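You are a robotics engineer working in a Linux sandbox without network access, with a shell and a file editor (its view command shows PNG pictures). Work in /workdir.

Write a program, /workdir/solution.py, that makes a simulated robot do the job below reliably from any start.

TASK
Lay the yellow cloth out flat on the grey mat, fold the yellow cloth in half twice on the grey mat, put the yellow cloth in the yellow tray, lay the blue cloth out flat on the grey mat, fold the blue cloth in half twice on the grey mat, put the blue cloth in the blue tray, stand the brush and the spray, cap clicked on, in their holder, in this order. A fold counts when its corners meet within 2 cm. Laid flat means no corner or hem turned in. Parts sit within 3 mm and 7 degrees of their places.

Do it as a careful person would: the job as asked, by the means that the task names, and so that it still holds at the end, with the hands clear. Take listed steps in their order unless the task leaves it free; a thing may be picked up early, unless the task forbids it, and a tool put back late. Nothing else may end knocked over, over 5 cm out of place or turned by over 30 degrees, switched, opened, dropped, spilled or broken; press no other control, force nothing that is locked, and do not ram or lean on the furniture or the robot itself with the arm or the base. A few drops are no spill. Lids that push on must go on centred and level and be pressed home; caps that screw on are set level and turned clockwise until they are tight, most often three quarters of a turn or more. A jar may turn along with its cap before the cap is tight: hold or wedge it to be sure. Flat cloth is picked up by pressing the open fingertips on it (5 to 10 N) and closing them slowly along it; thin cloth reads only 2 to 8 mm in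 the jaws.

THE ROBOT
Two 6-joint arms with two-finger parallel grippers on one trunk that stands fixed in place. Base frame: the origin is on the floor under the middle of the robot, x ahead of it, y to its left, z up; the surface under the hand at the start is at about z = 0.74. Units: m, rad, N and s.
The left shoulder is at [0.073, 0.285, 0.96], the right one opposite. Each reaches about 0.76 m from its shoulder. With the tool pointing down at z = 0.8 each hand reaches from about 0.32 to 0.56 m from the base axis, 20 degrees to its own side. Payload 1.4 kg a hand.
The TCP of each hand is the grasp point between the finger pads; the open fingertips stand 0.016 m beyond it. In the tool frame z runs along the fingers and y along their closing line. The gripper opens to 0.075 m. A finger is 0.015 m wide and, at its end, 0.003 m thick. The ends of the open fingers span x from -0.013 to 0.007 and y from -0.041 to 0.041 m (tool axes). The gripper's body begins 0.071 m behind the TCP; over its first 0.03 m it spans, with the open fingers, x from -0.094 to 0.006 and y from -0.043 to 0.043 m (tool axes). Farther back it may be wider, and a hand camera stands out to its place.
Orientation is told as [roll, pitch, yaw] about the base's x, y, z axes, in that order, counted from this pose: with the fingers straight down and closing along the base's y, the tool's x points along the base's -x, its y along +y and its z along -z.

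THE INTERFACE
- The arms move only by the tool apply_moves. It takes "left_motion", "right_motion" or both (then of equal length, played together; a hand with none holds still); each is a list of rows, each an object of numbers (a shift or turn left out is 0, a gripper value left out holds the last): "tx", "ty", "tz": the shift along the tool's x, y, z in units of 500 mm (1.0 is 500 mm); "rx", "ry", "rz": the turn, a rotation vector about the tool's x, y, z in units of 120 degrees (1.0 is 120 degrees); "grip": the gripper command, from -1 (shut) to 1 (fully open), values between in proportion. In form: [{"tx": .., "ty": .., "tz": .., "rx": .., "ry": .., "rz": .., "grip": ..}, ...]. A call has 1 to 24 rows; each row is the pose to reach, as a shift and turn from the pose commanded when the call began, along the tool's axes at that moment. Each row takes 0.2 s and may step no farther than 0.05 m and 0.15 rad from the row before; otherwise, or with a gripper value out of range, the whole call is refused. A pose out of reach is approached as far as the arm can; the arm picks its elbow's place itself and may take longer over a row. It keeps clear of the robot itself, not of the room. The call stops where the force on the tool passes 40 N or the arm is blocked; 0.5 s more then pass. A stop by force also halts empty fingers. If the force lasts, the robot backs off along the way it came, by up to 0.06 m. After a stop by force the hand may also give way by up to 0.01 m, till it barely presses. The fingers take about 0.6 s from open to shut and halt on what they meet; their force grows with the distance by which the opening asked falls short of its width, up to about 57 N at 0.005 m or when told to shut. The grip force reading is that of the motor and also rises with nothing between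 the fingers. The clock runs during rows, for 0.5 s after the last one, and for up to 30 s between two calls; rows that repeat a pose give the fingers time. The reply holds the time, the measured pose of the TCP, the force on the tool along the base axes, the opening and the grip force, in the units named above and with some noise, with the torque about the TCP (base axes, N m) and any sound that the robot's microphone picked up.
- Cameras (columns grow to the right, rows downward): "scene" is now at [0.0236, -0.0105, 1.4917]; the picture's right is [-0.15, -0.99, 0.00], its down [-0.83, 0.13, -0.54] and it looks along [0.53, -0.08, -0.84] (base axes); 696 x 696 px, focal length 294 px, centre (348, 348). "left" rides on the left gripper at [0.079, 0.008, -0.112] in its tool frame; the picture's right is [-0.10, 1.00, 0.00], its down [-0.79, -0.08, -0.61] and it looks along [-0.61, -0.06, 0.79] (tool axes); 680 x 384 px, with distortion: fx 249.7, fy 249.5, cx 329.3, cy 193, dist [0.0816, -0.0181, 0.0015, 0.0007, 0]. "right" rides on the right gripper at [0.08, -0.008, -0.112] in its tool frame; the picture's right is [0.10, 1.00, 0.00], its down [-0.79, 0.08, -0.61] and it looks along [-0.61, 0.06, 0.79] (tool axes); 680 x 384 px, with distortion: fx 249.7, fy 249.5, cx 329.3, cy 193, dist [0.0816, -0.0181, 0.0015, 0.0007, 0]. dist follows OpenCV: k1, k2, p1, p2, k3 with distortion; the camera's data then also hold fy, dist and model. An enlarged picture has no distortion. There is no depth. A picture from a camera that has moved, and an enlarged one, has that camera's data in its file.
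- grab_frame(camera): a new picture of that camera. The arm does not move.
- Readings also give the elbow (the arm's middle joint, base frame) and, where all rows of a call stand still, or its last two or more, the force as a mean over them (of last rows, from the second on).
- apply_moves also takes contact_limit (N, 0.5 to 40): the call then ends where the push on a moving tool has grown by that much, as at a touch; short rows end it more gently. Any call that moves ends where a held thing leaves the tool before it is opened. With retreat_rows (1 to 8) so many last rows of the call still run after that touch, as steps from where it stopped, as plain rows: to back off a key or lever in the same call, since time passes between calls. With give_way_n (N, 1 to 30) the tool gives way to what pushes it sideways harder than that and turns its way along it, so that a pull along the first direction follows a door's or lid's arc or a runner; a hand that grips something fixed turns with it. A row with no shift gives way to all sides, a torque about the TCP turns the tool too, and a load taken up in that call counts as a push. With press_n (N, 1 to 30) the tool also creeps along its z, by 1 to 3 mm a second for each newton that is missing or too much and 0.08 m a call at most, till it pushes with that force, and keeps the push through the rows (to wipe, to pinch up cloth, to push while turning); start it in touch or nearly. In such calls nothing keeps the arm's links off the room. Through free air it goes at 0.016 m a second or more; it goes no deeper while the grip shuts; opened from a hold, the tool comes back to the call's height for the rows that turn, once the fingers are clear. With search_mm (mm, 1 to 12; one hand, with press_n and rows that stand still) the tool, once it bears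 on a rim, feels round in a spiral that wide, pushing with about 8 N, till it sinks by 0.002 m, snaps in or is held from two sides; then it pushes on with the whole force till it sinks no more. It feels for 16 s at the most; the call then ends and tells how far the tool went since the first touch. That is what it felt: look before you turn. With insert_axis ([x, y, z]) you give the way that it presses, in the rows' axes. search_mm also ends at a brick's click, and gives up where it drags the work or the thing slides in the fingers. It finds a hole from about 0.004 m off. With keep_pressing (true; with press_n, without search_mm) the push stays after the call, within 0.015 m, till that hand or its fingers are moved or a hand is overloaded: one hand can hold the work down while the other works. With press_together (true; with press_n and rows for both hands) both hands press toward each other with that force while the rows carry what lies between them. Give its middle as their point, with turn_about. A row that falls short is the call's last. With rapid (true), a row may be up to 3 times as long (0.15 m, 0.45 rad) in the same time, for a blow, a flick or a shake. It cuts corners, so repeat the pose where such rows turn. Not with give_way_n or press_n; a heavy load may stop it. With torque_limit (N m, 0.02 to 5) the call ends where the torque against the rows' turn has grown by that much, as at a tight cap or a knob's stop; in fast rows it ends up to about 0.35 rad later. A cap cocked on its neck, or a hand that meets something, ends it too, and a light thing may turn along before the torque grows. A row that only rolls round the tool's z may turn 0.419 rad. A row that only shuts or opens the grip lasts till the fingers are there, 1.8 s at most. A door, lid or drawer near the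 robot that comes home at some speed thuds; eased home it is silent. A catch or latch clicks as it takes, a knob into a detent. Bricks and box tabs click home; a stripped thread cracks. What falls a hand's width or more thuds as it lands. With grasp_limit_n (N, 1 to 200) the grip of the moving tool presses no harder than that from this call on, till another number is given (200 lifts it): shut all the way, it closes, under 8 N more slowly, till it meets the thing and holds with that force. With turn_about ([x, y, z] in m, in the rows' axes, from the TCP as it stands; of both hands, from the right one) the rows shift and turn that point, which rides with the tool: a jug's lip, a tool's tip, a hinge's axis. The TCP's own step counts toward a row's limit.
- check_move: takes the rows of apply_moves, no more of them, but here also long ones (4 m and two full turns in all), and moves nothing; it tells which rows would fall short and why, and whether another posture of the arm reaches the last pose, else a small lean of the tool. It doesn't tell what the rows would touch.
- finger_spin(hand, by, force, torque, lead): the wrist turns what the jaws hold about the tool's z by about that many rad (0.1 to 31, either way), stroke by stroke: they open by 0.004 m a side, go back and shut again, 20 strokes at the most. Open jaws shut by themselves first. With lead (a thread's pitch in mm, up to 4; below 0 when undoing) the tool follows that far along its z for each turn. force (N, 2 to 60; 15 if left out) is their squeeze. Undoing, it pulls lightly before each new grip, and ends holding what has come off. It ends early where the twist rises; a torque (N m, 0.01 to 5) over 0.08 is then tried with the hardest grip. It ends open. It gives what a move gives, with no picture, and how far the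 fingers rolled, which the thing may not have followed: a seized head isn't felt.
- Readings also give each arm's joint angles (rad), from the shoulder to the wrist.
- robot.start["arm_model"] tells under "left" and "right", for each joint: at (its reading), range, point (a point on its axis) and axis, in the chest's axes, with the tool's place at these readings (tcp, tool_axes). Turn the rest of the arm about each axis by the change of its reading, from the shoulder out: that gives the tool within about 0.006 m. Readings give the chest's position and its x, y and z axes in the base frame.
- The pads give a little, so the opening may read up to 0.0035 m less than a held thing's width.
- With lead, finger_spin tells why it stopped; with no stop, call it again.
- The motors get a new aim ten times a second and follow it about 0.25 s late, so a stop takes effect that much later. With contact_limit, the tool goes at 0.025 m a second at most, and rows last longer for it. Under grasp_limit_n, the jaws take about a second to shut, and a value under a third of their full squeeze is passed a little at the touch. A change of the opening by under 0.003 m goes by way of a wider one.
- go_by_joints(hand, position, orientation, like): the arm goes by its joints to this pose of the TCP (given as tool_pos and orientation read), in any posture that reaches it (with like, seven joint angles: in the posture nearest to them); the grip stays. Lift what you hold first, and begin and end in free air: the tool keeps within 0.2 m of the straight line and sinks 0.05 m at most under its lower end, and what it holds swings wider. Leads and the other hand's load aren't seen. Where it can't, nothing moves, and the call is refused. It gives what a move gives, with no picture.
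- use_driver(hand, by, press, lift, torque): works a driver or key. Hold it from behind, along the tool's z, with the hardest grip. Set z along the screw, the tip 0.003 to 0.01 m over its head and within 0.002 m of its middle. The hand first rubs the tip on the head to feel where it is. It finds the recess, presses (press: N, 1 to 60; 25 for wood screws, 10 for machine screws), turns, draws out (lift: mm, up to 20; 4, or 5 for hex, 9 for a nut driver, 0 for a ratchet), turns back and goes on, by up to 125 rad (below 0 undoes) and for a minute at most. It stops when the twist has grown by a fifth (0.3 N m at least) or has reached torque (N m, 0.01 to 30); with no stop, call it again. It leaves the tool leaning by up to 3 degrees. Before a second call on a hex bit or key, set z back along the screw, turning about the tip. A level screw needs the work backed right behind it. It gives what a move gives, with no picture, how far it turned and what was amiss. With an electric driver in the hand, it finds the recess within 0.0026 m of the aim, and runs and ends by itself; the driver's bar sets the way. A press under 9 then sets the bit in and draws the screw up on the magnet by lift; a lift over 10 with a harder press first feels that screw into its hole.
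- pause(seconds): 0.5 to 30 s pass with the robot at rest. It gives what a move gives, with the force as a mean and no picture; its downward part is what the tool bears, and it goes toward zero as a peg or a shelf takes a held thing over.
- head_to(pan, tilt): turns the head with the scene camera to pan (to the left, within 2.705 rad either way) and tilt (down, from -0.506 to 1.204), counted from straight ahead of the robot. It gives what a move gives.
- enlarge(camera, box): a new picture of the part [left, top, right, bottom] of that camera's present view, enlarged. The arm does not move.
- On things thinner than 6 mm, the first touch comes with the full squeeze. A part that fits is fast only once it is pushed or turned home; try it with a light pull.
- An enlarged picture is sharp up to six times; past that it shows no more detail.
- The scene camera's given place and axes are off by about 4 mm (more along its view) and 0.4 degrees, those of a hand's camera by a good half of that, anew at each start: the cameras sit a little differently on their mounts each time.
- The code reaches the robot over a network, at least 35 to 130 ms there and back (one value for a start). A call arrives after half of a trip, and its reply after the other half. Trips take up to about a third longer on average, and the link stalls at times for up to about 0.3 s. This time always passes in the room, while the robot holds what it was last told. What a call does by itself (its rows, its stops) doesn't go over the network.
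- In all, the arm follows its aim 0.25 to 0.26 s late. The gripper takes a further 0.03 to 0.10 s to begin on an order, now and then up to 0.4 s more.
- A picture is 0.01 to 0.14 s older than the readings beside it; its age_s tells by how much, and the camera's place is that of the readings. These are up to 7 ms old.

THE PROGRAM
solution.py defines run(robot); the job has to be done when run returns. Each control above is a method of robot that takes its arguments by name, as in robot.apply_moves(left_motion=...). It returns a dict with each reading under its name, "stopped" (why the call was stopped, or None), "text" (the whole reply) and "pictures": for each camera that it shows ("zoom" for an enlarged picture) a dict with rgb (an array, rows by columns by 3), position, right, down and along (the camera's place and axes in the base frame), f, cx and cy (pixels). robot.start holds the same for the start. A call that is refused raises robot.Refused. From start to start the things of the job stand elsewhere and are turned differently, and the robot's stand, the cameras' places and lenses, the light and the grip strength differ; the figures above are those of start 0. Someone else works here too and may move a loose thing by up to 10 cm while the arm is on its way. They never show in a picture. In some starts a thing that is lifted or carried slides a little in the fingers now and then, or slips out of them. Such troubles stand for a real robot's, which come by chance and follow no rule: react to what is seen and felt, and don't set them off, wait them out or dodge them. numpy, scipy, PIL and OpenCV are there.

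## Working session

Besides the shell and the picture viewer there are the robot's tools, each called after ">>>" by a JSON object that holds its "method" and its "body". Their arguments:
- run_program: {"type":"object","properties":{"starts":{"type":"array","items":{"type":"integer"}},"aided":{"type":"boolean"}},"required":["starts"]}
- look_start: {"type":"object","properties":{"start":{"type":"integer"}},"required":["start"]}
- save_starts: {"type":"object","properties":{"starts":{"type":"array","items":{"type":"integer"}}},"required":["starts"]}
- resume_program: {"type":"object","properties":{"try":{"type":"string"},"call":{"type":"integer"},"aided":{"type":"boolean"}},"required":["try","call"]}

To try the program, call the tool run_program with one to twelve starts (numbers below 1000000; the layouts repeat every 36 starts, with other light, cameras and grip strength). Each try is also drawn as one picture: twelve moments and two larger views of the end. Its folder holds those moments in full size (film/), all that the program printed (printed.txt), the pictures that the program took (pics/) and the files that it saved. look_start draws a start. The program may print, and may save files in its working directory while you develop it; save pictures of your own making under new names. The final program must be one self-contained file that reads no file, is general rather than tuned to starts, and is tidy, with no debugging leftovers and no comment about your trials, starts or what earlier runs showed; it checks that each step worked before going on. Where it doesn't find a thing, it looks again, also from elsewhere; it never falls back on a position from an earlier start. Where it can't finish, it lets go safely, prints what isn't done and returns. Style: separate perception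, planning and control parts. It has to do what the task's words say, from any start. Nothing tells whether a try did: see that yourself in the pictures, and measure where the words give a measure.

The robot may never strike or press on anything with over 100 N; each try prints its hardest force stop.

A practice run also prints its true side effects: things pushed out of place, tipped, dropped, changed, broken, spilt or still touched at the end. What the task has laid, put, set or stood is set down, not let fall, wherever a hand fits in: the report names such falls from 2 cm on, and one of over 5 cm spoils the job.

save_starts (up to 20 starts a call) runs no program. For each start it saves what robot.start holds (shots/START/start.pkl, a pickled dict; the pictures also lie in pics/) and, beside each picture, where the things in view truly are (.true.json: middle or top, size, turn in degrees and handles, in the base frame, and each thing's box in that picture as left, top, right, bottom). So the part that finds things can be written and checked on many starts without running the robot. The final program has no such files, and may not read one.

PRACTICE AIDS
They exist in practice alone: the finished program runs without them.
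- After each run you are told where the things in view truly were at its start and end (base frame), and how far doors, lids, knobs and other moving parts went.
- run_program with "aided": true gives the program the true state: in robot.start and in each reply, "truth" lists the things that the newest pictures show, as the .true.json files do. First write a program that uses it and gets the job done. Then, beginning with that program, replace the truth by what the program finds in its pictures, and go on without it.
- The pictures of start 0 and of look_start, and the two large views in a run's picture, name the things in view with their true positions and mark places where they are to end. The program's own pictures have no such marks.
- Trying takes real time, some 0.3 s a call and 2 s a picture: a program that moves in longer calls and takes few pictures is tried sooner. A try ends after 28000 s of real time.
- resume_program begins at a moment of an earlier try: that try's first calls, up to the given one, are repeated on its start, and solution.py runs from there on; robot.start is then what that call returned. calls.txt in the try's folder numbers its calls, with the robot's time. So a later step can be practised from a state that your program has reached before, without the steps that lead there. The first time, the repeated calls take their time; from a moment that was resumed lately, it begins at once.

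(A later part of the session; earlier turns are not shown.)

```bash
cd /workdir; cat src/00_head.py src/10_geometry.py src/30_cloth.py
```

```text
"""Fold two cloths into their trays, then stand the brush and the capped spray in their holder.

Parts: geometry and models, perception, planning, control, and the job itself.
Lengths are in metres, in a frame in which the mat lies level at TABLE.
"""
import itertools
import re
from collections import Counter
from dataclasses import dataclass, replace

import cv2
import numpy as np
from scipy import ndimage
from scipy.optimize import least_squares
from scipy.spatial.transform import Rotation

HANDS = ("left", "right")
SIDE = {"left": 1.0, "right": -1.0}
TABLE = 0.74
MAT_HALF = 0.17
UP = np.array([0.0, 0.0, 1.0])


class Failed(Exception):
    """A step did not work and has no further remedy."""


# ----------------------------------------------------------------------------
# Geometry and models
# ----------------------------------------------------------------------------

POINTING_DOWN = np.diag([-1.0, 1.0, -1.0])
TIP = np.array([0.0, 0.0, 0.016])
FULL_OPENING = 0.075


def mirrored_balls(*rows):
    """Rows of balls (x, y, z, radius in the tool's axes) from a first to a last, on both sides of the hand."""
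    return np.vstack([np.linspace(*row) * [1, side, 1, 1] for side in (-1, 1) for row in rows])


FINGER_BALLS = mirrored_balls(([0.0, 0.004, 0.01, 0.006], [-0.025, 0.012, -0.06, 0.021], 5))
HAND_BALLS = mirrored_balls(
    ([-0.092, 0.051, -0.088, 0.012], [0.006, 0.071, -0.088, 0.012], 5),  # body
    ([-0.092, 0.017, -0.088, 0.012], [0.006, 0.024, -0.088, 0.012], 3),
    ([0.079, 0.004, -0.112, 0.018], [0.0, 0.0, -0.15, 0.011], 4),  # camera
    ([-0.044, 0.0, -0.12, 0.035], [-0.044, 0.0, -0.145, 0.04], 2))  # barrel


def rot(vector):
    return cv2.Rodrigues(np.asarray(vector, float))[0]


def rot_vector(matrix):
    return Rotation.from_matrix(matrix).as_rotvec()


def unit(vector):
    vector = np.asarray(vector, float)
    return vector / max(np.linalg.norm(vector), 1e-12)


def norm(vector):
    return float(np.linalg.norm(vector))


def heading(vector):
    return float(np.arctan2(vector[1], vector[0]))


def along(angle):
    return np.array([np.cos(angle), np.sin(angle)])


def left_of(vector):
    return np.array([-vector[1], vector[0]])


def wrap(angle, period=2 * np.pi):
    return (angle + period / 2) % period - period / 2


def turned(vector, angle):
    return np.asarray(vector, float) @ rot([0, 0, angle])[:2, :2].T


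def at(xy, height=0.0):
    """The point that lies so high above the table."""
    return np.array([xy[0], xy[1], TABLE + height])


def tool_axes(yaw, lean=0.0):
    """Fingers down, leaning forward along yaw, with a level closing line."""
    return rot([0, 0, yaw]) @ rot([0, -lean, 0]) @ POINTING_DOWN


@dataclass
class Pose:
    p: np.ndarray
    R: np.ndarray

    def moved(self, shift):
        return Pose(self.p + shift, self.R)

    def led(self, lead):
        """This pose shifted and turned by a lead that is given in the base's axes."""
        return Pose(self.p + lead.p, lead.R @ self.R)

    def towards(self, other, share):
        turn = rot_vector(self.R.T @ other.R)
        return Pose(self.p + share * (other.p - self.p), self.R @ rot(share * turn))

    @property
    def tip(self):
        return self.p + self.R @ TIP


def tip_pose(point, axes):
    """The tool pose that has the fingertips at this point."""
    return Pose(np.asarray(point, float) - axes @ TIP, axes)


class Arm:
    """Kinematics of one arm, and the errors between its readings and its true pose."""

    UPPER, FORE, DROP = 0.264, np.array([0.245, 0.0, 0.06]), 0.074
    WRIST_TO_TCP = np.array([0.044, 0.0, 0.1664])
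    LOW = np.array([-2.583, -1.535, 0.66, -1.535, 0.035, -2.059])
    HIGH = np.array([3.019, 2.059, 2.95, 1.535, 3.106, 2.059])
    RESERVE = np.array([0.0, 0.0, 0.07, 0.0, 0.0, 0.0])  # a nearly straight elbow gains little reach

    STIFFNESS = np.array([70.0, 70.0, 70.0, 14.0, 12.0, 10.0])
    LAG = np.array([0.0037, 0.011, 0.008, 0.005, 0.006, 0.0065])  # by which friction keeps a joint behind its aim

    def __init__(self, hand):
        self.side = SIDE[hand]
        self.base = np.array([0.06, 0.3 * self.side, 0.96])
        self.errors = np.zeros(18)  # joints, base turn, base shift, camera turn, camera shift

    def chain(self, q):
        """Tool pose and the joints' places for these joint angles."""
        R = rot([0, 0, -self.side * q[0]])
        shoulder = self.base + R @ [0.02, 0, 0]
        R = R @ rot([0, q[1], 0])
        elbow = shoulder + R @ [0, 0, self.UPPER]
        R = R @ rot([0, q[2] - np.pi / 2, 0])
        forearm_end = elbow + R @ self.FORE
        R = R @ rot([0, q[3] - np.pi / 2, 0])
        wrist = forearm_end + R @ [0, 0, -self.DROP]
        R = R @ rot([self.side * (q[4] - np.pi / 2), 0, 0]) @ rot([0, 0, self.side * q[5]]) @ POINTING_DOWN
        return Pose(wrist + R @ self.WRIST_TO_TCP, R), np.array([shoulder, elbow, forearm_end, wrist])

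    def joints(self, pose):
        """Joint angles for a pose; the arm is stretched out toward one beyond its length."""
        wrist = pose.p - pose.R @ self.WRIST_TO_TCP - self.base
        azimuth = heading(wrist)
        M = rot([0, 0, -azimuth]) @ pose.R @ POINTING_DOWN
        pitch, sway, roll = np.arctan2(M[0, 2], M[2, 2]), -np.arcsin(M[1, 2]), np.arctan2(M[1, 0], M[1, 1])
        r = norm(wrist[:2]) - 0.02 + self.DROP * np.sin(pitch)
        z = wrist[2] + self.DROP * np.cos(pitch)
        upper, fore, kink = self.UPPER, norm(self.FORE), np.arctan2(self.FORE[2], self.FORE[0])
        spans = np.sqrt(upper ** 2 + fore ** 2 + 2 * upper * fore * np.cos(np.array([self.HIGH[2], self.LOW[2]]) - kink))
        span = float(np.clip(np.hypot(r, z), *spans))
        q2 = np.pi / 2 - np.arctan2(z, r) - np.arccos((upper ** 2 + span ** 2 - fore ** 2) / (2 * upper * span))
        q3 = np.arccos((span ** 2 - upper ** 2 - fore ** 2) / (2 * upper * fore)) + kink
        return np.array([-self.side * azimuth, q2, q3, pitch - q2 - q3 + np.pi,
                         np.pi / 2 + self.side * sway, self.side * roll])

    def margin(self, pose):
        """How far (rad) the nearest joint is from its end; negative out of reach."""
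        q = self.joints(pose) - self.errors[:6]
        return float(min((q - self.LOW - self.RESERVE).min(), (self.HIGH - q).min()))

    def within_reach(self, pose):
        return self.chain(np.clip(self.joints(pose), self.LOW + 0.01, self.HIGH - 0.01))[0]

    def overcoming(self, start, goal):
        """The command that takes the tool from start to goal against the joints' friction."""
        q = self.joints(goal)
        change = q - self.joints(goal.towards(start, min(1.0, 0.03 / (norm(goal.p - start.p) + 1e-6))))
        return self.chain(q + 0.75 * self.LAG * np.clip(change / 0.003, -1, 1))[0]

    def _offset(self, pose, change):
        """The pose that the arm takes when its joints turn on by so much."""
        q = self.joints(pose)
        turned = self.chain(q + change)[0]
        return Pose(pose.p + turned.p - self.chain(q)[0].p, turned.R)

    def give(self, pose, force):
        """How far the command must lead the tool for the soft joints to push with this force."""
        q = self.joints(pose)
        here = self.chain(q)[0]
        levers = np.array([self.chain(q + step)[0].p - here.p for step in 1e-5 * np.eye(6)]) / 1e-5
        ahead = self.chain(q + levers @ force / self.STIFFNESS)[0]
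        return Pose(ahead.p - here.p, ahead.R @ here.R.T)

    def balls(self, pose, opening=0.04):
        """Middles and radii of balls that stand for the fingers, the hand and the forearm."""
        _, elbow, forearm_end, wrist = self.chain(self.joints(pose))[1]
        arm = [[*wrist, 0.05], [*(wrist + forearm_end) / 2, 0.063], [*forearm_end, 0.062],
               *([*(forearm_end + share * (elbow - forearm_end)), 0.045] for share in (0.2, 0.4, 0.6, 0.8, 1.0))]
        hand = np.vstack([FINGER_BALLS + np.sign(FINGER_BALLS) * [0, opening / 2, 0, 0], HAND_BALLS])
        return np.vstack([np.c_[pose.p + hand[:, :3] @ pose.R.T, hand[:, 3]], arm])

    def true_pose(self, reading, errors=None):
        errors = self.errors if errors is None else errors
        pose = self._offset(reading, errors[:6])
        turn = rot(errors[6:9])
        return Pose(self.base + errors[9:12] + turn @ (pose.p - self.base), turn @ pose.R)

    def reading_for(self, pose):
        """The reading at which the tool truly has this pose."""
        turn = rot(self.errors[6:9]).T
        pose = Pose(self.base + turn @ (pose.p - self.base - self.errors[9:12]), turn @ pose.R)
        return self._offset(pose, -self.errors[:6])

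    def true_camera(self, reading, camera, errors=None):
        """The hand camera's true pose, from the tool's reading and the camera's told pose."""
        errors = self.errors if errors is None else errors
        tool = self.true_pose(reading, errors)
        place = reading.R.T @ (camera.p - reading.p) + errors[15:18]
        return Pose(tool.p + tool.R @ place, tool.R @ rot(errors[12:15]) @ reading.R.T @ camera.R)


def clearance(balls, others):
    return float((np.linalg.norm(balls[:, None, :3] - others[:, :3], axis=-1) - balls[:, 3:] - others[:, 3]).min())


class View:
    """A picture with its camera."""

    def __init__(self, picture):
        self.rgb = np.asarray(picture["rgb"])
        self.told = Pose(np.array(picture["position"], float),
                         Rotation.from_matrix(np.stack([picture[k] for k in ("right", "down", "along")], 1)).as_matrix())
        self.pose = self.told
        self.focal = np.array([picture["f"], picture.get("fy", picture["f"])], float)
        self.centre = np.array([picture["cx"], picture["cy"]], float)
        self.dist = np.array(picture.get("dist", np.zeros(5)), float)

    def project(self, points, pose=None):
        pose = pose or self.pose
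        local = (np.asarray(points, float) - pose.p) @ pose.R
        depth = np.maximum(local[..., 2], 1e-3)
        x, y = local[..., 0] / depth, local[..., 1] / depth
        if self.dist.any():
            k1, k2, p1, p2 = self.dist[:4]
            r2 = np.minimum(x * x + y * y, 3.0)
            gain = 1 + k1 * r2 + k2 * r2 * r2
            x, y = (x * gain + 2 * p1 * x * y + p2 * (r2 + 2 * x * x),
                    y * gain + 2 * p2 * x * y + p1 * (r2 + 2 * y * y))
        return np.stack([x, y], -1) * self.focal + self.centre

    def rays(self, pixels):
        flat = (np.asarray(pixels, float).reshape(-1, 1, 2) - self.centre) / self.focal
        flat = cv2.undistortPoints(flat, np.eye(3), self.dist).reshape(-1, 2)
        return (np.c_[flat, np.ones(len(flat))] @ self.pose.R.T).reshape(np.shape(pixels)[:-1] + (3,))

    def on_level(self, pixels, height=0.0):
        """Where these pixels' rays meet the level so high above the table."""
        rays = self.rays(pixels)
        return self.pose.p + rays * ((TABLE + height - self.pose.p[2]) / rays[..., 2:])

    def sample(self, image, points):
        pixels = self.project(points).astype(np.float32)
        return cv2.remap(image, pixels[..., 0], pixels[..., 1], cv2.INTER_LINEAR)


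class Grid:
    """A raster over the table, seen from above with the far side at the top."""

    def __init__(self, middle, half, step):
        self.step = step
        self.shape = tuple(int(round(2 * h / step)) + 1 for h in np.broadcast_to(half, 2))
        self.origin = np.asarray(middle, float)[:2] + (np.array(self.shape) - 1) / 2 * step

    def place(self, pixels):
        return self.origin - np.asarray(pixels, float)[..., ::-1] * self.step

    def pixel(self, places):
        return ((self.origin - np.asarray(places, float)[..., :2]) / self.step)[..., ::-1]

    def points(self, height=0.0):
        rows, columns = np.indices(self.shape)
        return np.dstack([self.place(np.dstack([columns, rows])), np.full(self.shape, TABLE + height)])

    def look_up(self, image, places):
        pixels = self.pixel(places)
        return ndimage.map_coordinates(image.astype(np.float32), [pixels[..., 1], pixels[..., 0]], order=1)

# ----------------------------------------------------------------------------
# Perception: trays and cloths
# ----------------------------------------------------------------------------

COLOURS = {"yellow": (24, 122), "blue": (106, 95)}  # hue, least saturation
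TRAY_HALF, TRAY_RIM, TRAY_FLOOR = 0.088, 0.02, 0.004
CLOTH_SIDE, CLOTH_HEIGHT = 0.25, 0.002
SPREAD_AREA = 0.044
SHARP = 0.25  # the least squareness of a free corner


def colour_mask(view, colour):
    hue, least = COLOURS[colour]
    hsv = cv2.cvtColor(cv2.GaussianBlur(view.rgb, (0, 0), 0.7), cv2.COLOR_RGB2HSV).astype(np.float32)
    return ((abs(wrap(hsv[..., 0] - hue, 180)) < 11) & (hsv[..., 1] > least) & (hsv[..., 2] > 25)).astype(np.uint8)


def hull_mask(view, points):
    hull = cv2.convexHull(np.round(view.project(points) * 8).astype(np.int32))
    return cv2.fillConvexPoly(np.zeros(view.rgb.shape[:2], np.uint8), hull, 1, shift=3)


def tray_box(tray, margin=0.0):
    return [at(place, height) for place in tray.place(SQUARE * (TRAY_HALF + margin)) for height in (0.0, TRAY_RIM)]


def find_tray(view, colour):
    """The square of this colour that has a tray's size, or None."""
    mask = colour_mask(view, colour).astype(np.float32)
    grid = Grid(view.on_level(np.array(mask.shape[::-1]) / 2), 0.45, 0.003)
    top = view.sample(mask, grid.points(TRAY_RIM / 2))
    size, best = int(2 * TRAY_HALF / grid.step), (0.0, None)
    for yaw in np.radians(np.arange(-45, 45, 5)):
        turn = cv2.getRotationMatrix2D(tuple((np.array(top.shape) - 1) / 2), -np.degrees(yaw), 1.0)
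        upright = cv2.warpAffine(top, turn, top.shape)
        inside, near, far = (cv2.blur(upright, (n, n)) * n * n for n in (size - 2, size + 4, size + 10))
        score = 3 * inside / (size - 2) ** 2 - 2 - (far - near) / (12 * size + 84)
        row, column = np.unravel_index(score.argmax(), score.shape)
        pixel = cv2.invertAffineTransform(turn) @ [column, row, 1]
        best = max(best, (score.max(), Square(grid.place(pixel), yaw)), key=lambda pair: pair[0])
    return refine_tray(view, mask, best[1]) if best[0] > 0.35 else None


def tray_is_at(view, colour, tray):
    return colour_mask(view, colour)[hull_mask(view, tray_box(tray, -0.003)) > 0].mean() > 0.95


def refine_tray(view, mask, tray):
    """Fit the tray's silhouette to the mask's border."""
    inner = cv2.distanceTransform(mask.astype(np.uint8), cv2.DIST_L2, 5)
    distance = cv2.distanceTransform(1 - mask.astype(np.uint8), cv2.DIST_L2, 5) - inner
    shares = np.linspace(0.12, 0.88, 15)[:, None]

    def gaps(x):
        square, points = Square(x[:2], x[2]), []
        corners = square.place(SQUARE * TRAY_HALF)
        for a, b in zip(corners, np.roll(corners, -1, 0)):
            faces_camera = left_of(b - a) @ (view.pose.p[:2] - a) < 0
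            points += [at(place, 0.002 if faces_camera else TRAY_RIM) for place in a + shares * (b - a)]
        return ndimage.map_coordinates(distance, view.project(points).T[::-1], order=1, mode="nearest")

    x = least_squares(gaps, [*tray.middle, tray.yaw], loss="cauchy", f_scale=2.0, x_scale=[0.01, 0.01, 0.1]).x
    return Square(x[:2], x[2])


def resampled(loop, step=0.001):
    closed = np.vstack([loop, loop[:1]])
    length = np.r_[0, np.cumsum(np.linalg.norm(np.diff(closed, axis=0), axis=1))]
    marks = np.arange(0, length[-1], step)
    return np.stack([np.interp(marks, length, closed[:, k]) for k in (0, 1)], 1)


def signed_area(loop):
    return 0.5 * float(np.sum(loop[:, 0] * np.roll(loop[:, 1], -1) - loop[:, 1] * np.roll(loop[:, 0], -1)))


@dataclass
class Corner:
    """A sharp turn of a cloth's outline, which runs counterclockwise."""
    place: np.ndarray
    index: int
    edges: np.ndarray  # directions of the outline's two arms: the one before, the one after
    angle: float
    square: float  # near 1 for a sharp right angle
    quality: float  # near 1 if it also lies flat and single

    @property
    def inward(self):
        return unit(self.edges.sum(0))


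@dataclass
class Hem:
    """A stretch of the outline that may be a hem between two corners."""
    ends: np.ndarray
    ways: np.ndarray  # its direction from each end
    length: float
    score: float  # above 0 for a likely one


class Cloth:
    """A cloth as one picture shows it, laid onto the table's plane."""

    def __init__(self, view, mask, hidden, height):
        self.view, self.mask, self.height = view, mask, height
        contour = max(cv2.findContours(mask, cv2.RETR_EXTERNAL, cv2.CHAIN_APPROX_NONE)[0], key=len)[:, 0]
        contour = ndimage.gaussian_filter1d(contour.astype(float), 1.0, axis=0, mode="wrap")
        outline = resampled(view.on_level(contour, height)[:, :2])
        self.outline = outline if signed_area(outline) > 0 else outline[::-1]
        self.area = signed_area(self.outline)
        self.grid = Grid((outline.min(0) + outline.max(0)) / 2, np.ptp(outline, axis=0) / 2 + 0.02, 0.001)
        self.filled = cv2.fillPoly(np.zeros(self.grid.shape, np.uint8),
                                   [np.round(self.grid.pixel(outline)).astype(np.int32)], 1)
        self.depth = cv2.distanceTransform(self.filled, cv2.DIST_L2, 5) * self.grid.step
        self.middle = self.grid.place(np.argwhere(self.filled).mean(0)[::-1])
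        self.top = view.sample(view.rgb, self.grid.points(height))
        self.creases = self._creases()
        pixels = np.round(view.project([at(place, height) for place in self.outline])).astype(int)
        pixels = np.clip(pixels, 0, np.array(mask.shape[::-1]) - 1)
        self.cut = cv2.dilate(hidden, np.ones((9, 9), np.uint8))[pixels[:, 1], pixels[:, 0]] > 0
        self.corners = self._corners()

    def _creases(self):
        """The steepness of the shading within the outline, in shares of the brightness per millimetre."""
        inside = (self.depth > 0.0025).astype(np.float32)
        light = np.log(self.top.max(-1).astype(np.float32) + 5)
        smooth = cv2.GaussianBlur(light * inside, (0, 0), 1.5) / (cv2.GaussianBlur(inside, (0, 0), 1.5) + 1e-6)
        return np.hypot(*np.gradient(smooth)) * inside

    def stretch(self, index, first, last):
        return self.outline[np.arange(index + first, index + last, np.sign(last - first)) % len(self.outline)]

    def _angles(self, span):
        before, after = (np.roll(self.outline, k, 0) - self.outline for k in (span, -span))
        return (np.arctan2(*before.T[::-1]) - np.arctan2(*after.T[::-1])) % (2 * np.pi)

    def _corners(self):
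        sharp, wide = self._angles(9), self._angles(30)
        turn = sharp + self._angles(18)
        peaks = (turn == ndimage.minimum_filter1d(turn, 21, mode="wrap")) & (np.minimum(sharp, wide + 0.2) < 2.5)
        corners = []
        for index in np.nonzero(peaks & ~ndimage.maximum_filter1d(self.cut, 21, mode="wrap"))[0]:
            arms = [self.stretch(index, 3 * way, 22 * way) for way in (-1, 1)]
            edges = np.array([unit(arm[-7:].mean(0) - arm[:7].mean(0)) for arm in arms])
            angle = (heading(edges[0]) - heading(edges[1])) % (2 * np.pi)
            place = self.outline[index]
            if 0.5 < angle < 2.4:
                normals = np.array([left_of(edge) for edge in edges])
                meeting = np.linalg.solve(normals, [n @ arm.mean(0) for n, arm in zip(normals, arms)])
                place = meeting if norm(meeting - place) < 0.005 else place
            shape = np.array([(sharp[index] - 1.68) / 0.3, (angle - np.pi / 2) / 0.25, (wide[index] - np.pi / 2) / 0.35])
            near = (np.linalg.norm(self.grid.points()[..., :2] - place, axis=-1) < 0.04) & (self.depth > 0.003)
            creased = np.percentile(self.creases[near], 92) if near.any() else 1.0
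            square = float(np.exp(-shape @ shape / 4))
            corners.append(Corner(place, int(index), edges, angle, square, square / (1 + (creased / 0.03) ** 2)))
        return corners

    def hems(self):
        """Stretches between two corners, scored by how long, straight and smooth they are."""
        hems = []
        for a, b in itertools.permutations([corner for corner in self.corners if corner.angle < 2.6], 2):
            count, chord, line = (b.index - a.index) % len(self.outline), norm(b.place - a.place), unit(b.place - a.place)
            if not 0.12 < chord < CLOTH_SIDE + 0.018 or not 100 < count < 330:
                continue
            points = self.stretch(a.index, 0, count)
            insets = (points - a.place) @ left_of(line)
            band = points[count // 8:-count // 8:2, None] + np.outer([0.004, 0.008, 0.014, 0.022], left_of(line))
            rough = np.minimum(self.grid.look_up(self.creases, band), 0.05).mean()
            length = min(CLOTH_SIDE, chord + 0.6 * (count / 1000 - chord) * (insets.min() > -0.015))
            ends = sum(0.6 * c.square + 0.3 * c.quality - 0.5 * max(0.0, c.angle - 1.9) for c in (a, b))
            score = 8 * (length - CLOTH_SIDE) + 25 * insets.min() - 6 * insets.max() - 50 * rough + ends
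            ways = np.array([unit(points[55] - points[8]), unit(points[-55] - points[-8])])
            hems.append(Hem(np.array([a.place, b.place]), ways, length, float(score)))
        return hems

    def within(self, place, distance):
        """The middle of what lies of the cloth at this distance from a place on its outline."""
        places = self.grid.place(np.argwhere(self.filled)[:, ::-1])
        return places[np.argsort(abs(np.linalg.norm(places - place, axis=1) - distance))[:150]].mean(0)

    def pleat_share(self, start, end):
        """How far along this side of the cloth, as a share, its shading is the roughest."""
        shares, inward = np.linspace(0.08, 0.92, 40), left_of(unit(end - start))
        inward = inward * np.sign(inward @ (self.middle - start))
        places = start + shares[:, None, None] * (end - start) + np.array([0.02, 0.04, 0.06, 0.08])[:, None] * inward
        weights = self.grid.look_up(self.creases, places).mean(1) ** 2 + 1e-9
        return float(weights @ shares / weights.sum())

    def halfway(self, start, end):
        """The middle of a side, counting the length that a ripple takes up."""
        hidden = max(0.0, CLOTH_SIDE + 0.004 - norm(end - start))
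        return (start + end) / 2 + unit(end - start) * hidden / 2 * np.clip((self.pleat_share(start, end) - 0.5) / 0.15, -1, 1)

    def tip(self, place):
        """The sharp, free corner at this place, or None."""
        tips = [corner for corner in self.corners if norm(corner.place - place) < 0.016 and corner.square > SHARP]
        return max(tips, key=lambda corner: corner.square, default=None)


class Quad:
    """Four straight hems fitted to a cloth's outline, counterclockwise."""

    def __init__(self, cloth):
        outline = cloth.outline
        corners = cv2.boxPoints(cv2.minAreaRect(outline.astype(np.float32))).astype(float)
        corners = corners if signed_area(corners) > 0 else corners[::-1]
        for _ in range(3):
            shares, insets = self._measure(corners, outline)
            lines = []
            for k, start in enumerate(corners):
                mine = (abs(insets).argmin(0) == k) & (abs(shares[k] - 0.5) < 0.4)
                points = outline[mine] if mine.sum() > 10 else np.array([start, corners[(k + 1) % 4]])
                line = cv2.fitLine((1000 * points).astype(np.float32), cv2.DIST_HUBER, 0, 0.01, 0.01).ravel()
                lines.append([*left_of(line[:2]), left_of(line[:2]) @ line[2:] / 1000])
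            pairs = np.stack([np.roll(lines, 1, 0), lines], 1)
            if abs(np.linalg.det(pairs[..., :2])).min() < 0.5:
                break
            corners = np.linalg.solve(pairs[..., :2], pairs[..., 2:])[..., 0]
        shares, insets = self._measure(corners, outline)
        self.corners, self.middle = corners, corners.mean(0)
        self.lengths = np.linalg.norm(np.roll(corners, -1, 0) - corners, axis=1)
        self.midpoints = (np.roll(corners, -1, 0) + corners) / 2
        self.corner_gaps = np.maximum(np.linalg.norm(outline[:, None] - corners, axis=-1).min(0), 0.0)
        self.hem_gaps = np.array([np.max(abs(insets[k]), initial=0.0,
                                         where=(abs(insets).argmin(0) == k) & (abs(shares[k] - 0.5) < 0.4))
                                  for k in range(4)])

    @staticmethod
    def _measure(corners, points):
        """For each hem and point: how far along the hem it lies, as a share, and how far inside."""
        hems = np.roll(corners, -1, 0) - corners
        offsets = points - corners[:, None]
        lengths = np.linalg.norm(hems, axis=1, keepdims=True) + 1e-9
        return ((offsets * hems[:, None]).sum(-1) / lengths ** 2,
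                (offsets * (hems[:, ::-1] * [-1, 1])[:, None]).sum(-1) / lengths)

    def inward(self, k):
        return unit(unit(self.corners[k - 1] - self.corners[k]) + unit(self.corners[(k + 1) % 4] - self.corners[k]))

    def hem(self, k, cloth):
        """This side as a hem, between the cloth's nearest points to its corners."""
        corners = np.roll(self.corners, -k, 0)[:2]
        way = unit(corners[1] - corners[0])
        ends = cloth.outline[np.linalg.norm(cloth.outline[:, None] - corners, axis=-1).argmin(0)]
        flaw = self.corner_gaps[k] + self.corner_gaps[(k + 1) % 4] + self.hem_gaps[k]
        return Hem(ends, np.array([way, -way]), min(CLOTH_SIDE, self.lengths[k]), -12 * flaw + 8 * min(0.0, self.lengths[k] - CLOTH_SIDE))

    def facing(self, way):
        """The number of the hem that lies farthest this way."""
        return int(np.argmax([left_of(unit(self.corners[k] - self.corners[(k + 1) % 4])) @ way for k in range(4)]))


def is_spread(cloth, quad):
    """Whether the cloth lies single and four-sided, though it may be pleated or have a tip turned in."""
    return cloth.area > SPREAD_AREA and quad.hem_gaps.max() < 0.022 and 0.17 < quad.lengths.min() and quad.lengths.max() < 0.29


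def has_full_size(cloth, quad):
    """Whether its hems are straight and of their whole length, whatever the tips are like."""
    ends = np.array([cloth.tip(corner).place if cloth.tip(corner) else corner for corner in quad.corners])
    sides = np.linalg.norm(ends - np.roll(ends, 1, 0), axis=1) - CLOTH_SIDE
    return sides.min() > -0.011 and sides.max() < 0.014 and cloth.area > 0.0605 and quad.hem_gaps.max() < 0.009


def is_folded(quad, way, length, width):
    """Whether the outline is a clean rectangle, so long across this way and so wide along it."""
    sides = np.roll(quad.lengths, -quad.facing(way)) - [length, width] * 2
    return sides.min() > -0.012 and sides.max() < 0.019 and quad.corner_gaps.max() < 0.013 and quad.hem_gaps.max() < 0.009


def is_stowed(cloth, tray):
    """Whether the cloth lies within the tray, neither bunched up nor come apart."""
    hull = cv2.convexHull(cloth.outline.astype(np.float32))
    return (abs(tray.offset(cloth.outline)).max() < TRAY_HALF + 0.03 and 0.012 < cv2.contourArea(hull) < 0.022
            and cv2.minEnclosingCircle(hull)[1] < 0.11)


def contact(cloth, tray):
    """The middle of where the cloth lies against the tray's rim or over it; None if it does not."""
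    touching = abs(tray.offset(cloth.outline)).max(1) < TRAY_HALF + 0.012
    return cloth.outline[touching].mean(0) if touching.sum() > 8 else None


def overhang(mat, places):
    """How far these places reach beyond the mat."""
    return float(abs(mat.offset(places)).max() - MAT_HALF)


def find_cloth(view, colour, tray=None):
    """The largest patch of this colour outside its tray, or None."""
    hidden = np.zeros(view.rgb.shape[:2], np.uint8)
    hidden[[0, -1]] = hidden[:, [0, -1]] = 1
    if tray is not None:
        hidden |= hull_mask(view, tray_box(tray, 0.004))
    mask = cv2.morphologyEx(colour_mask(view, colour) & (1 - hidden), cv2.MORPH_OPEN, np.ones((2, 2), np.uint8))
    return largest_patch(view, np.maximum(mask, np.roll(mask, -1, (0, 1))) & colour_mask(view, colour) & (1 - hidden), hidden, CLOTH_HEIGHT)


def find_stowed_cloth(empty, view, colour):
    """The cloth in its tray, which is paler than the tray in a like picture of it empty; or None."""
    before, now = (np.ptp(np.log(cv2.GaussianBlur(picture.rgb, (0, 0), 1.5) + 8.0), axis=-1) for picture in (empty, view))
    mask = colour_mask(view, colour) & ((before - now > 0.025) | (colour_mask(empty, colour) == 0))
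    for operation, size in ((cv2.MORPH_OPEN, 3), (cv2.MORPH_CLOSE, 9), (cv2.MORPH_OPEN, 7)):
        mask = cv2.morphologyEx(mask, operation, np.ones((size, size), np.uint8))
    return largest_patch(view, mask, np.zeros_like(mask), 2 * TRAY_FLOOR)


def largest_patch(view, mask, hidden, height):
    count, labels, stats, _ = cv2.connectedComponentsWithStats(mask)
    if count < 2 or stats[1:, cv2.CC_STAT_AREA].max() < 600:
        return None
    return Cloth(view, (labels == 1 + stats[1:, cv2.CC_STAT_AREA].argmax()).astype(np.uint8), hidden, height)


def has_moved(before, now, colour):
    """Whether the later of two like pictures shows this colour where the earlier one does not."""
    new = colour_mask(now, colour) > cv2.dilate(colour_mask(before, colour), np.ones((7, 7), np.uint8))
    return cv2.morphologyEx(new.astype(np.uint8), cv2.MORPH_OPEN, np.ones((3, 3), np.uint8)).sum() > 200


def flap_lengths(view, colour, place, yaw):
    """How far the cloth reaches to either side of a hand that has gathered it at this place on its edge."""
    aside = np.arange(-0.135, 0.136, 0.002)
    strip = place + aside[:, None, None] * left_of(along(yaw)) + np.arange(0.0, 0.026, 0.005)[:, None] * along(yaw)
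    points = np.dstack([strip, np.full(strip.shape[:2], TABLE + CLOTH_HEIGHT)])
    covered = view.sample(colour_mask(view, colour), points).mean(1) > 0.4
    return np.array([-aside[covered].min(initial=0.0), aside[covered].max(initial=0.0)])
```

```bash
cd /workdir; cat src/40_plan.py src/50_control.py
```

```text
# ----------------------------------------------------------------------------
# Planning: the room, and hand poses in it
# ----------------------------------------------------------------------------

JOINT_MARGINS = (0.12, 0.04)  # the usual one, and the least
ARM_GAP, ROOM_GAP = 0.02, 0.012
AIR_GAP = 0.032  # between hands that carry the cloth
MOST_LEAN, MOST_ROLL = 0.7, 0.62
PINCH_OPENING, NARROW_OPENING = 0.05, 0.042


class Room:
    """Both arms and what they must keep clear of."""

    PLATE = np.array([0.203, 0.447, 0.008])  # the plate under the arms: front edge, half width, half thickness
    PLATE_HEIGHT, ARM_FOOT = 0.88, 0.07
    LEFT_LIMIT = 0.475  # of the work space, from the mat's middle

    def __init__(self, arms, mat):
        self.arms, self.mat = arms, mat
        self.things, self.trays = {}, {}
        self.joint_margin = JOINT_MARGINS[0]

    def plan(self, planner, *arguments):
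        """What a planner finds in this room, if need be with the joints close to their ends."""
        for self.joint_margin in JOINT_MARGINS:
            plan = planner(self, *arguments)
            if plan:
                break
        self.joint_margin = JOINT_MARGINS[0]
        return plan

    def gap(self, hand, pose, opening=PINCH_OPENING, ignore=()):
        """The least room between this arm and anything but the other arm."""
        arm = self.arms[hand]
        balls = arm.balls(pose, opening)
        x, y, z, radius = balls.T
        beyond = np.maximum(np.c_[x, abs(y), abs(z - self.PLATE_HEIGHT)] - self.PLATE, 0)
        foot = np.hypot(np.hypot(x - arm.base[0], y - arm.base[1]), np.maximum(z - 1.0, 0)) - self.ARM_FOOT
        gaps = [(np.linalg.norm(beyond, axis=1) - radius).min(), (foot - radius).min(),
                (self.mat.middle[1] + self.LEFT_LIMIT - y - radius).min(),
                (z - radius - TABLE)[len(FINGER_BALLS):].min()]
        low = balls[z - radius < TABLE + 0.12]
        return min(gaps + [clearance(low, thing) for name, thing in self.things.items() if name not in ignore and len(low)])

    def allows(self, hand, *poses, least=ROOM_GAP, **options):
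        return all(self.arms[hand].margin(pose) > self.joint_margin and self.gap(hand, pose, **options) > least
                   for pose in poses)

    def arm_balls(self, hand, pose, opening=PINCH_OPENING):
        """The arm where it truly is, and where the robot takes it to be."""
        arm = self.arms[hand]
        both = np.array([arm.balls(pose, opening), arm.balls(arm.reading_for(pose), opening)])
        both[:, len(FINGER_BALLS) + len(HAND_BALLS):, 3] += 0.007
        return both

    def apart(self, poses, least=ARM_GAP):
        return len(poses) < 2 or min(map(clearance, *(self.arm_balls(hand, poses[hand]) for hand in HANDS))) > least

    def swing_is_free(self, starts, ends):
        """Whether the arms can turn their joints evenly from these poses to those."""
        joints = {hand: np.linspace(self.arms[hand].joints(starts[hand]), self.arms[hand].joints(ends[hand]), 14)
                  for hand in ends}
        for k in range(12, 0, -1):
            poses = {hand: self.arms[hand].chain(joints[hand][k])[0] for hand in ends}
            if not self.apart(poses, 0.01) or any(self.gap(hand, pose) < 0.006 for hand, pose in poses.items()):
                return False
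        return True

    def way_in(self, poses):
        """Poses to pass between the parking places and these, or None."""
        parked = {hand: parking_pose(hand) for hand in poses}
        if self.swing_is_free(parked, poses):
            return []
        for rise, aside, ahead in itertools.product((0.07, 0.14, 0.2), (0.0, 0.05), (0.0, 0.05)):
            via = {hand: self.raised(hand, pose, [ahead, SIDE[hand] * aside, rise]) for hand, pose in poses.items()}
            if all(via.values()) and self.swing_is_free(via, poses) and self.swing_is_free(parked, via):
                return [via]
        return None

    def raised(self, hand, pose, shift, **options):
        """The fingertips shifted so, with the hand tilted outward as far as the arm needs; or None."""
        outward = unit(pose.p[:2] - self.arms[hand].base[:2])
        poses = (tip_pose(pose.tip + shift, tilted(tilt * outward) @ pose.R) for tilt in np.arange(0, 0.9, 0.05))
        return next((pose for pose in poses if self.allows(hand, pose, **options)), None)


def rim_balls(tray):
    return np.array([[*at(place, TRAY_RIM - 0.002), -0.003] for place in resampled(tray.place(SQUARE * TRAY_HALF), 0.012)])


def column_balls(place, radius, height):
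    return np.array([[*at(place, z), radius] for z in np.arange(height - radius / 2, 0, -radius)])


def parking_pose(hand):
    return Pose(np.array([0.33, 0.29 if hand == "left" else -0.34, 1.14]), tool_axes(0.0, 0.75))


def tilted(tilt):
    """The turn that makes downward fingers point toward tilt, by the angle that is its length."""
    return rot(np.r_[-left_of(tilt), 0.0])


@dataclass
class Pinch:
    """Where and how a hand sets its open fingertips on the table."""
    place: np.ndarray
    yaw: float
    lean: float
    opening: float = PINCH_OPENING
    anchor: float = 0.0  # 1 or -1: the finger on that side of the tool's y stays put as the jaws close
    roll: float = 0.0  # lifts the finger on the tool's +y side

    def pose(self, height=0.0, width=None):
        """The hand's pose, so high above the table, when the jaws have closed to this width."""
        width = self.opening if width is None else width
        place = self.place + (self.opening - width) / 2 * self.drift
        axes = rot(np.r_[self.roll * along(self.yaw), 0.0]) @ tool_axes(self.yaw, self.lean)
        return tip_pose(at(place, height + 0.005 * abs(np.sin(self.lean)) + width / 2 * abs(np.sin(self.roll))), axes)

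    @property
    def drift(self):
        """The way that the hand goes as the jaws close."""
        return self.anchor * left_of(along(self.yaw))


@dataclass
class Hold:
    """Where a hand holds cloth in the air; tilt is the level direction of its fingers, times the angle."""
    point: np.ndarray
    yaw: float
    tilt: np.ndarray

    def pose(self):
        return tip_pose(self.point, tilted(self.tilt) @ tool_axes(self.yaw))


def azimuth(room, hand, place):
    return heading(place[:2] - room.arms[hand].base[:2])


def own_turn(room, hand, place, yaw):
    """The same direction, counted within half a turn of the arm's own."""
    return azimuth(room, hand, place) + wrap(yaw - azimuth(room, hand, place))


def reachable_hold(room, hand, point, yaw, tilt=(0.0, 0.0)):
    """The hold nearest to the wished one that the arm can take, or None."""
    bearing = azimuth(room, hand, point)
    yaw = float(np.clip(yaw, bearing - 1.8, bearing + 1.8))
    for more in sorted(np.arange(-0.6, 1.3, 0.1), key=abs):
        hold = Hold(point, yaw, np.asarray(tilt) + more * along(bearing))
        if room.allows(hand, hold.pose()):
            return hold
    return None


def pair_of_holds(room, points, yaws, tilts):
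    """Holds for both hands near the wished tilts, but leaning apart as far as it takes; or None."""
    line = unit(points["left"][:2] - points["right"][:2])
    spreads = [spread * line for spread in np.arange(0.0, 0.9, 0.15)] + [np.array([0.0, spread]) for spread in (0.2, 0.4, 0.6)]
    for spread, outward in sorted(itertools.product(spreads, (0.0, 0.3, 0.6)), key=lambda pair: norm(np.r_[pair])):
        holds = {}
        for hand in HANDS:
            tilt = tilts[hand] - SIDE[hand] * spread + outward * along(azimuth(room, hand, points[hand]))
            tilt = (tilt @ line) * line + np.clip(tilt @ left_of(line), -MOST_ROLL, MOST_ROLL) * left_of(line)
            holds[hand] = reachable_hold(room, hand, points[hand], yaws[hand], tilt)
        if all(holds.values()) and room.apart({hand: hold.pose() for hand, hold in holds.items()}, AIR_GAP):
            return holds
        if not all(holds.values()) and not spread.any():
            break
    return None


def leaning_pinches(room, hand, places, yaw, **options):
    """For each lean at which the hand can set its fingertips down at all these places, those pinches; best first."""
    leans = sorted(np.arange(-0.4, MOST_LEAN + 0.01, 0.1), key=lambda lean: abs(lean - 0.12))
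    rows = ([Pinch(place, own_turn(room, hand, places[0], yaw), lean, **options) for place in places] for lean in leans)
    return [row for row in rows if room.allows(hand, *(pinch.pose() for pinch in row), row[-1].pose(0.04))]


def pinch_place(cloth, target, yaw, opening=PINCH_OPENING, inset=0.002):
    """The place nearest to the target at which both fingertips stand on the cloth, or None."""
    places = Grid(target, 0.05, 0.002).points()[..., :2].reshape(-1, 2)
    feet = turned(SQUARE * [0.005, opening / 2 + 0.002], yaw)
    places = places[cloth.grid.look_up(cloth.depth, places[:, None] + feet).min(1) >= inset]
    return places[np.linalg.norm(places - target, axis=1).argmin()] if len(places) else None


def pinch_options(room, hand, cloth, target, yaws, yaw_cost, opening=PINCH_OPENING):
    """The pinches near a point of the cloth that the hand can take, each with its cost, the cheapest first."""
    options = []
    for yaw in yaws:
        place = pinch_place(cloth, target, yaw, opening)
        for pinch, in [] if place is None else leaning_pinches(room, hand, [place], yaw, opening=opening):
            options.append((yaw_cost(pinch.yaw) + 2 * (pinch.lean - 0.1) ** 2 + 20 * norm(place - target), pinch))
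    return sorted(options, key=lambda option: option[0])


def pair_of_pinches(room, options, most=40):
    """The cheapest pair among both hands' options that the arms can get to, and its cost; or None."""
    balls = {hand: [room.arm_balls(hand, pinch.pose(), pinch.opening) for _, pinch in options[hand][:most]] for hand in HANDS}
    pairs = sorted(itertools.product(*(range(len(balls[hand])) for hand in HANDS)),
                   key=lambda pair: options["left"][pair[0]][0] + options["right"][pair[1]][0])
    apart = ((left, right) for left, right in pairs
             if all(clearance(*both) > ARM_GAP for both in zip(balls["left"][left], balls["right"][right])))
    for left, right in itertools.islice(apart, 6):
        chosen = {"left": options["left"][left], "right": options["right"][right]}
        if room.way_in({hand: pinch.pose(0.04) for hand, (_, pinch) in chosen.items()}) is not None:
            return sum(cost for cost, _ in chosen.values()), {hand: pinch for hand, (_, pinch) in chosen.items()}
    return None



# ----------------------------------------------------------------------------
# Control: moves, cameras and touches
# ----------------------------------------------------------------------------

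ROW_TIME, MAX_ROWS = 0.2, 24
FREE_GRIP = 200.0  # the grasp limit that is none


def grip_value(opening):
    return float(np.clip(2 * opening / FULL_OPENING - 1, -1, 1))


class Motion:
    """Moves the hands between true poses, keeping track of what is commanded."""

    def __init__(self, robot):
        self.robot = robot
        self.reply = robot.start
        self.arms = {hand: Arm(hand) for hand in HANDS}
        self.command = {hand: self.reading(hand) for hand in HANDS}
        self.adrift = dict.fromkeys(HANDS, False)
        self.opening = {hand: FULL_OPENING if self.width(hand) > 0.07 else self.width(hand) for hand in HANDS}

    def call(self, name, **arguments):
        reply = getattr(self.robot, name)(**arguments)
        if "left_tool_pos" in reply:
            self.reply = reply
        return reply

    def reading(self, hand):
        turn = Rotation.from_euler("xyz", self.reply[hand + "_orientation"]).as_matrix()
        return Pose(np.array(self.reply[hand + "_tool_pos"], float), turn @ POINTING_DOWN)

    def pose(self, hand):
        return self.arms[hand].true_pose(self.reading(hand))

    def width(self, hand):
        return self.reply[hand + "_gripper_width"]

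    def squeeze(self, hand):
        return self.reply[hand + "_gripper_force"]

    def force(self, hand):
        return np.array(self.reply[hand + "_force"], float)

    def _rows(self, hand, steps):
        start, rows = self.command[hand], []
        for pose, opening in steps:
            shift = start.R.T @ (pose.p - start.p) / 0.5
            turn = rot_vector(start.R.T @ pose.R) / np.radians(120)
            values = map(float, (*shift, *turn, grip_value(opening)))
            rows.append(dict(zip(("tx", "ty", "tz", "rx", "ry", "rz", "grip"), values)))
        return rows

    def _short_rows(self, rows, scale):
        """The rows cut up so that none steps too far, each with the number of the row that it came from."""
        last, result = self.command, []
        for number, row in enumerate(rows):
            poses = {hand: self.arms[hand].within_reach(pose) for hand, (pose, _) in row.items()}
            count = 1 + int(max(max(norm(pose.p - last[hand].p) / 0.049, norm(rot_vector(last[hand].R.T @ pose.R)) / 0.147)
                                for hand, pose in poses.items()) / scale)
            result += [(number, {hand: (last[hand].towards(pose, (k + 1) / count), row[hand][1]) for hand, pose in poses.items()})
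                       for k in range(count)]
            last = poses
        return result

    def play(self, steps, persist=False, **options):
        """Run rows of (commanded pose, opening) per hand. Returns why they ended early, or None.

        With persist they go on after a row that falls short or in which the jaws come up empty.
        """
        rows = [{hand: way[min(k, len(way) - 1)] for hand, way in steps.items()} for k in range(max(map(len, steps.values())))]
        while rows:
            short = self._short_rows(rows, 3 if options.get("rapid") else 1)
            numbers, part = zip(*short[:MAX_ROWS])
            reply = self.call("apply_moves", **{hand + "_motion": self._rows(hand, [row[hand] for row in part])
                                                for hand in steps}, **options)
            cut = reply["stopped"] or " ".join(f"{key} {reply[key]}" for key in reply if "out of reach" in key)
            row = re.search(r"row (\d+)", cut)
            done = int(np.clip(int(row.group(1)), 1, len(part))) if row else len(part)
            for hand in steps:
                self.command[hand], self.opening[hand] = part[done - 1][hand]
            for hand in HANDS:
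                if reply["stopped"] or f"{hand} hand" in cut:
                    self.command[hand] = self.reading(hand)
                    self.adrift[hand] |= not reply["stopped"]
            if cut and not (persist and ("out of reach" in cut or "left the tool" in cut)):
                return cut
            rows = rows[numbers[done - 1] + 1:] if cut else [row for _, row in short[MAX_ROWS:]]
        return None

    def resume_command(self, hand):
        """In free air, command the pose anew if a row has fallen short or the hand is far from it."""
        if self.adrift[hand] or norm(self.lead(hand).p) > 0.025:
            command = self.command[hand]
            angles = Rotation.from_matrix(command.R @ POINTING_DOWN).as_euler("xyz")
            try:
                self.call("go_by_joints", hand=hand, position=command.p.tolist(), orientation=angles.tolist(),
                          like=list(self.reply[hand + "_joint angles"]))
                self.adrift[hand] = False
            except self.robot.Refused:
                pass

    def steps(self, ways, speed, openings=None, leads=None):
        """Rows through the true poses in ways, all hands passing theirs together."""
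        rows = {hand: [] for hand in ways}
        last, passed = dict(self.command), {hand: self.reading(hand) for hand in ways}
        for poses in zip(*ways.values()):
            aims = {hand: self.arms[hand].reading_for(pose) for hand, pose in zip(ways, poses)}
            goal = {hand: aim.led(leads[hand]) if leads else self.arms[hand].overcoming(passed[hand], aim)
                    for hand, aim in aims.items()}
            passed = aims
            count = max(max(norm(goal[hand].p - last[hand].p) / (speed * ROW_TIME),
                            norm(rot_vector(last[hand].R.T @ goal[hand].R)) / 0.14) for hand in ways)
            count = max(1, int(np.ceil(count)))
            for hand in ways:
                opening = (openings or {}).get(hand, self.opening[hand])
                rows[hand] += [(last[hand].towards(goal[hand], (k + 1) / count), opening) for k in range(count)]
            last.update(goal)
        return rows

    def move(self, ways, speed=0.22, openings=None, leads=None, **options):
        return self.play(self.steps(ways, speed, openings, leads), **options)

    def travel(self, ways, openings=None, **options):
        """Go through these true poses in free air, turning the joints evenly."""
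        rows = {hand: [] for hand in ways}
        last = {hand: self.arms[hand].joints(self.command[hand]) for hand in ways}
        for poses in zip(*ways.values()):
            goal = {hand: self.arms[hand].joints(self.arms[hand].reading_for(pose)) for hand, pose in zip(ways, poses)}
            for count in itertools.count(1):
                part = {hand: [self.arms[hand].chain(q)[0] for q in np.linspace(last[hand], goal[hand], count + 1)]
                        for hand in ways}
                if all(norm(b.p - a.p) < 0.06 and norm(rot_vector(a.R.T @ b.R)) < 0.24
                       for way in part.values() for a, b in zip(way, way[1:])):
                    break
            for hand in ways:
                rows[hand] += [(pose, (openings or {}).get(hand, self.opening[hand])) for pose in part[hand][1:]]
            last = goal
        for hand, way in rows.items():
            (end, opening), before = way.pop(), way[-1][0] if way else self.command[hand]
            way += [(before.towards(end, share), opening) for share in (0.55, 0.85, 1.0, 1.0)]
        return self.play(rows, rapid=True, **options)

    def lead(self, hand):
        """How far the command is ahead of the reading."""
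        command, reading = self.command[hand], self.reading(hand)
        return Pose(command.p - reading.p, command.R @ reading.R.T)

    def press(self, poses, force):
        """From just above, press down at these true poses. Returns the leads that keep the push."""
        lags = {hand: self.lead(hand) for hand in poses}
        leads = {hand: lags[hand].led(self.arms[hand].give(pose, -force * UP)) for hand, pose in poses.items()}
        rows = self.steps({hand: [pose] for hand, pose in poses.items()}, 0.1, leads=lags)
        for hand, pose in poses.items():
            touch, opening = rows[hand][-1]
            push = self.arms[hand].reading_for(pose).led(leads[hand])
            rows[hand] += [(touch, opening), (push, opening)]
        self.play(rows)
        return leads

    def settle(self, goals, reach=0.0015, turn=0.006, tries=4):
        """Push the commands on until the hands, which trail them, stand at these true poses."""
        goals = {hand: self.arms[hand].reading_for(pose) for hand, pose in goals.items()}
        for _ in range(tries):
            steps = {}
            for hand, goal in goals.items():
                arm, now = self.arms[hand], self.reading(hand)
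                if norm(goal.tip - now.tip) > reach or norm(rot_vector(goal.R @ now.R.T)) > turn:
                    q, aimed = arm.joints(now), arm.joints(self.command[hand])
                    error = np.clip(arm.joints(goal) - q, -0.03, 0.03)
                    lead = np.sign(error) * np.clip(np.sign(error) * (aimed - q), 0.6 * arm.LAG, 3 * arm.LAG)
                    aim = arm.chain(np.where(abs(error) > min(0.0012, reach), q + error + lead, aimed))[0]
                    steps[hand] = [(aim, self.opening[hand])]
            if not steps:
                return None
            cut = self.play(steps)
            if cut:
                return cut
        return None

    def grip(self, openings, rows=1, **options):
        """Take the jaws to these openings evenly, with the hands standing still."""
        return self.play({hand: [(self.command[hand], self.opening[hand] + (goal - self.opening[hand]) * (k + 1) / rows)
                                 for k in range(rows)] for hand, goal in openings.items()}, **options)


class Cameras:
    """Takes pictures and gives them their cameras' true poses."""

    def __init__(self, motion):
        self.motion = motion
        self.correction = Pose(np.zeros(3), np.eye(3))
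        self.wide, self.head = {}, None

    def _take(self, camera, name, **arguments):
        reply = self.motion.call(name, camera=camera, **arguments)
        view = View(next(iter(reply["pictures"].values())))
        if camera == "scene":
            view.pose = Pose(view.told.p + self.correction.p, self.correction.R @ view.told.R)
        else:
            view.pose = self.motion.arms[camera].true_camera(self.motion.reading(camera), view.told)
        return view

    def whole(self, camera):
        self.wide[camera] = self._take(camera, "grab_frame")
        return self.wide[camera]

    def enlarged(self, camera, box):
        return self._take(camera, "enlarge", box=[int(round(v)) for v in box])

    def scene(self, places, border=0.0, height=0.0):
        """An enlarged scene picture that holds these places on the table."""
        wide = self.wide["scene"]
        corners = [at(place + border * corner, z) for place in np.atleast_2d(places)
                   for corner in SQUARE for z in (0.0, height)]
        pixels = wide.project(corners)
        size = len(wide.rgb)
        half = float(np.clip(np.ptp(pixels, axis=0).max() / 2, size / 12, size / 2))
        middle = np.clip((pixels.min(0) + pixels.max(0)) / 2, half, size - half)
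        return self.enlarged("scene", [*(middle - half), *(middle + half)])

    def glance(self, find):
        """Turn the head this way and that until find(view) gives something, and turn it back."""
        pan, tilt = self.head
        for more_pan, more_tilt in ((0.0, 0.0), (0.4, -0.1), (-0.4, -0.1)):
            self.motion.call("head_to", pan=pan + more_pan, tilt=tilt + more_tilt)
            found = find(self.enlarged("scene", [140, 140, 556, 556]))
            if found:
                break
        self.motion.call("head_to", pan=pan, tilt=tilt)
        return found

    def close_up(self, hand, points):
        """An enlarged picture from a hand that holds these points."""
        wide = self.whole(hand)
        pixels, size = wide.project(points), np.array(wide.rgb.shape[1::-1])
        half = size / 2 * np.clip((np.ptp(pixels, axis=0) / size).max(), 0.25, 0.7)
        middle = np.clip((pixels.min(0) + pixels.max(0)) / 2, half, size - half)
        return self.enlarged(hand, [*(middle - half), *(middle + half)])


def by_hand(way):
    """A list of poses per hand, from a list of steps that each give every hand's pose."""
    return {hand: [step[hand] for step in way] for hand in way[0]}


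class Hands:
    """Takes the hands between their parking places and the work."""

    def __init__(self, motion, cameras, room):
        self.motion, self.cameras, self.room = motion, cameras, room

    def approach(self, poses, openings=None):
        """Whether the hands got from their parking places to these poses."""
        via = self.room.way_in(poses)
        if via is None: DBG(' APPROACH no way')  #DEV
        if via is None or self.motion.travel(by_hand(via + [poses]), openings, persist=True):
            return False
        for hand in poses:
            self.motion.resume_command(hand)
        if any(norm(self.motion.pose(hand).tip - pose.tip) > 0.02 for hand, pose in poses.items()): DBG(' APPROACH off', [((self.motion.pose(hand).tip - pose.tip) * 1e3).round() for hand, pose in poses.items()])  #DEV
        return all(norm(self.motion.pose(hand).tip - pose.tip) < 0.035 for hand, pose in poses.items())

    def park(self, hands, rise=0.0):
        motion, poses = self.motion, {hand: self.motion.pose(hand) for hand in hands}
        if rise:
            poses = {hand: self.room.raised(hand, pose, rise * UP) or pose.moved(rise * UP) for hand, pose in poses.items()}
            motion.move(by_hand([poses]), speed=0.15, persist=True)
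        parked, via = {hand: parking_pose(hand) for hand in hands}, self.room.way_in(poses)
        if via is None and len(hands) > 1:
            for hand in sorted(hands, key=lambda hand: poses[hand].p[0]):
                self.park([hand])
            return
        motion.travel(by_hand((via or []) + [parked]), persist=True)
        for hand in hands:
            motion.resume_command(hand)

    def stand_down(self):
        """Set down whatever a hand still holds, and park both."""
        for hand in HANDS:
            if self.motion.opening[hand] == 0:
                pose = self.motion.pose(hand)
                if self.motion.width(hand) > 0.0005:
                    self.motion.move({hand: [pose.moved((TABLE + 0.01 - pose.tip[2]) * UP)]}, speed=0.05, contact_limit=6)
                self.motion.grip({hand: PINCH_OPENING})
            if norm(self.motion.pose(hand).p - parking_pose(hand).p) > 0.03:
                self.park([hand], 0.06)
```

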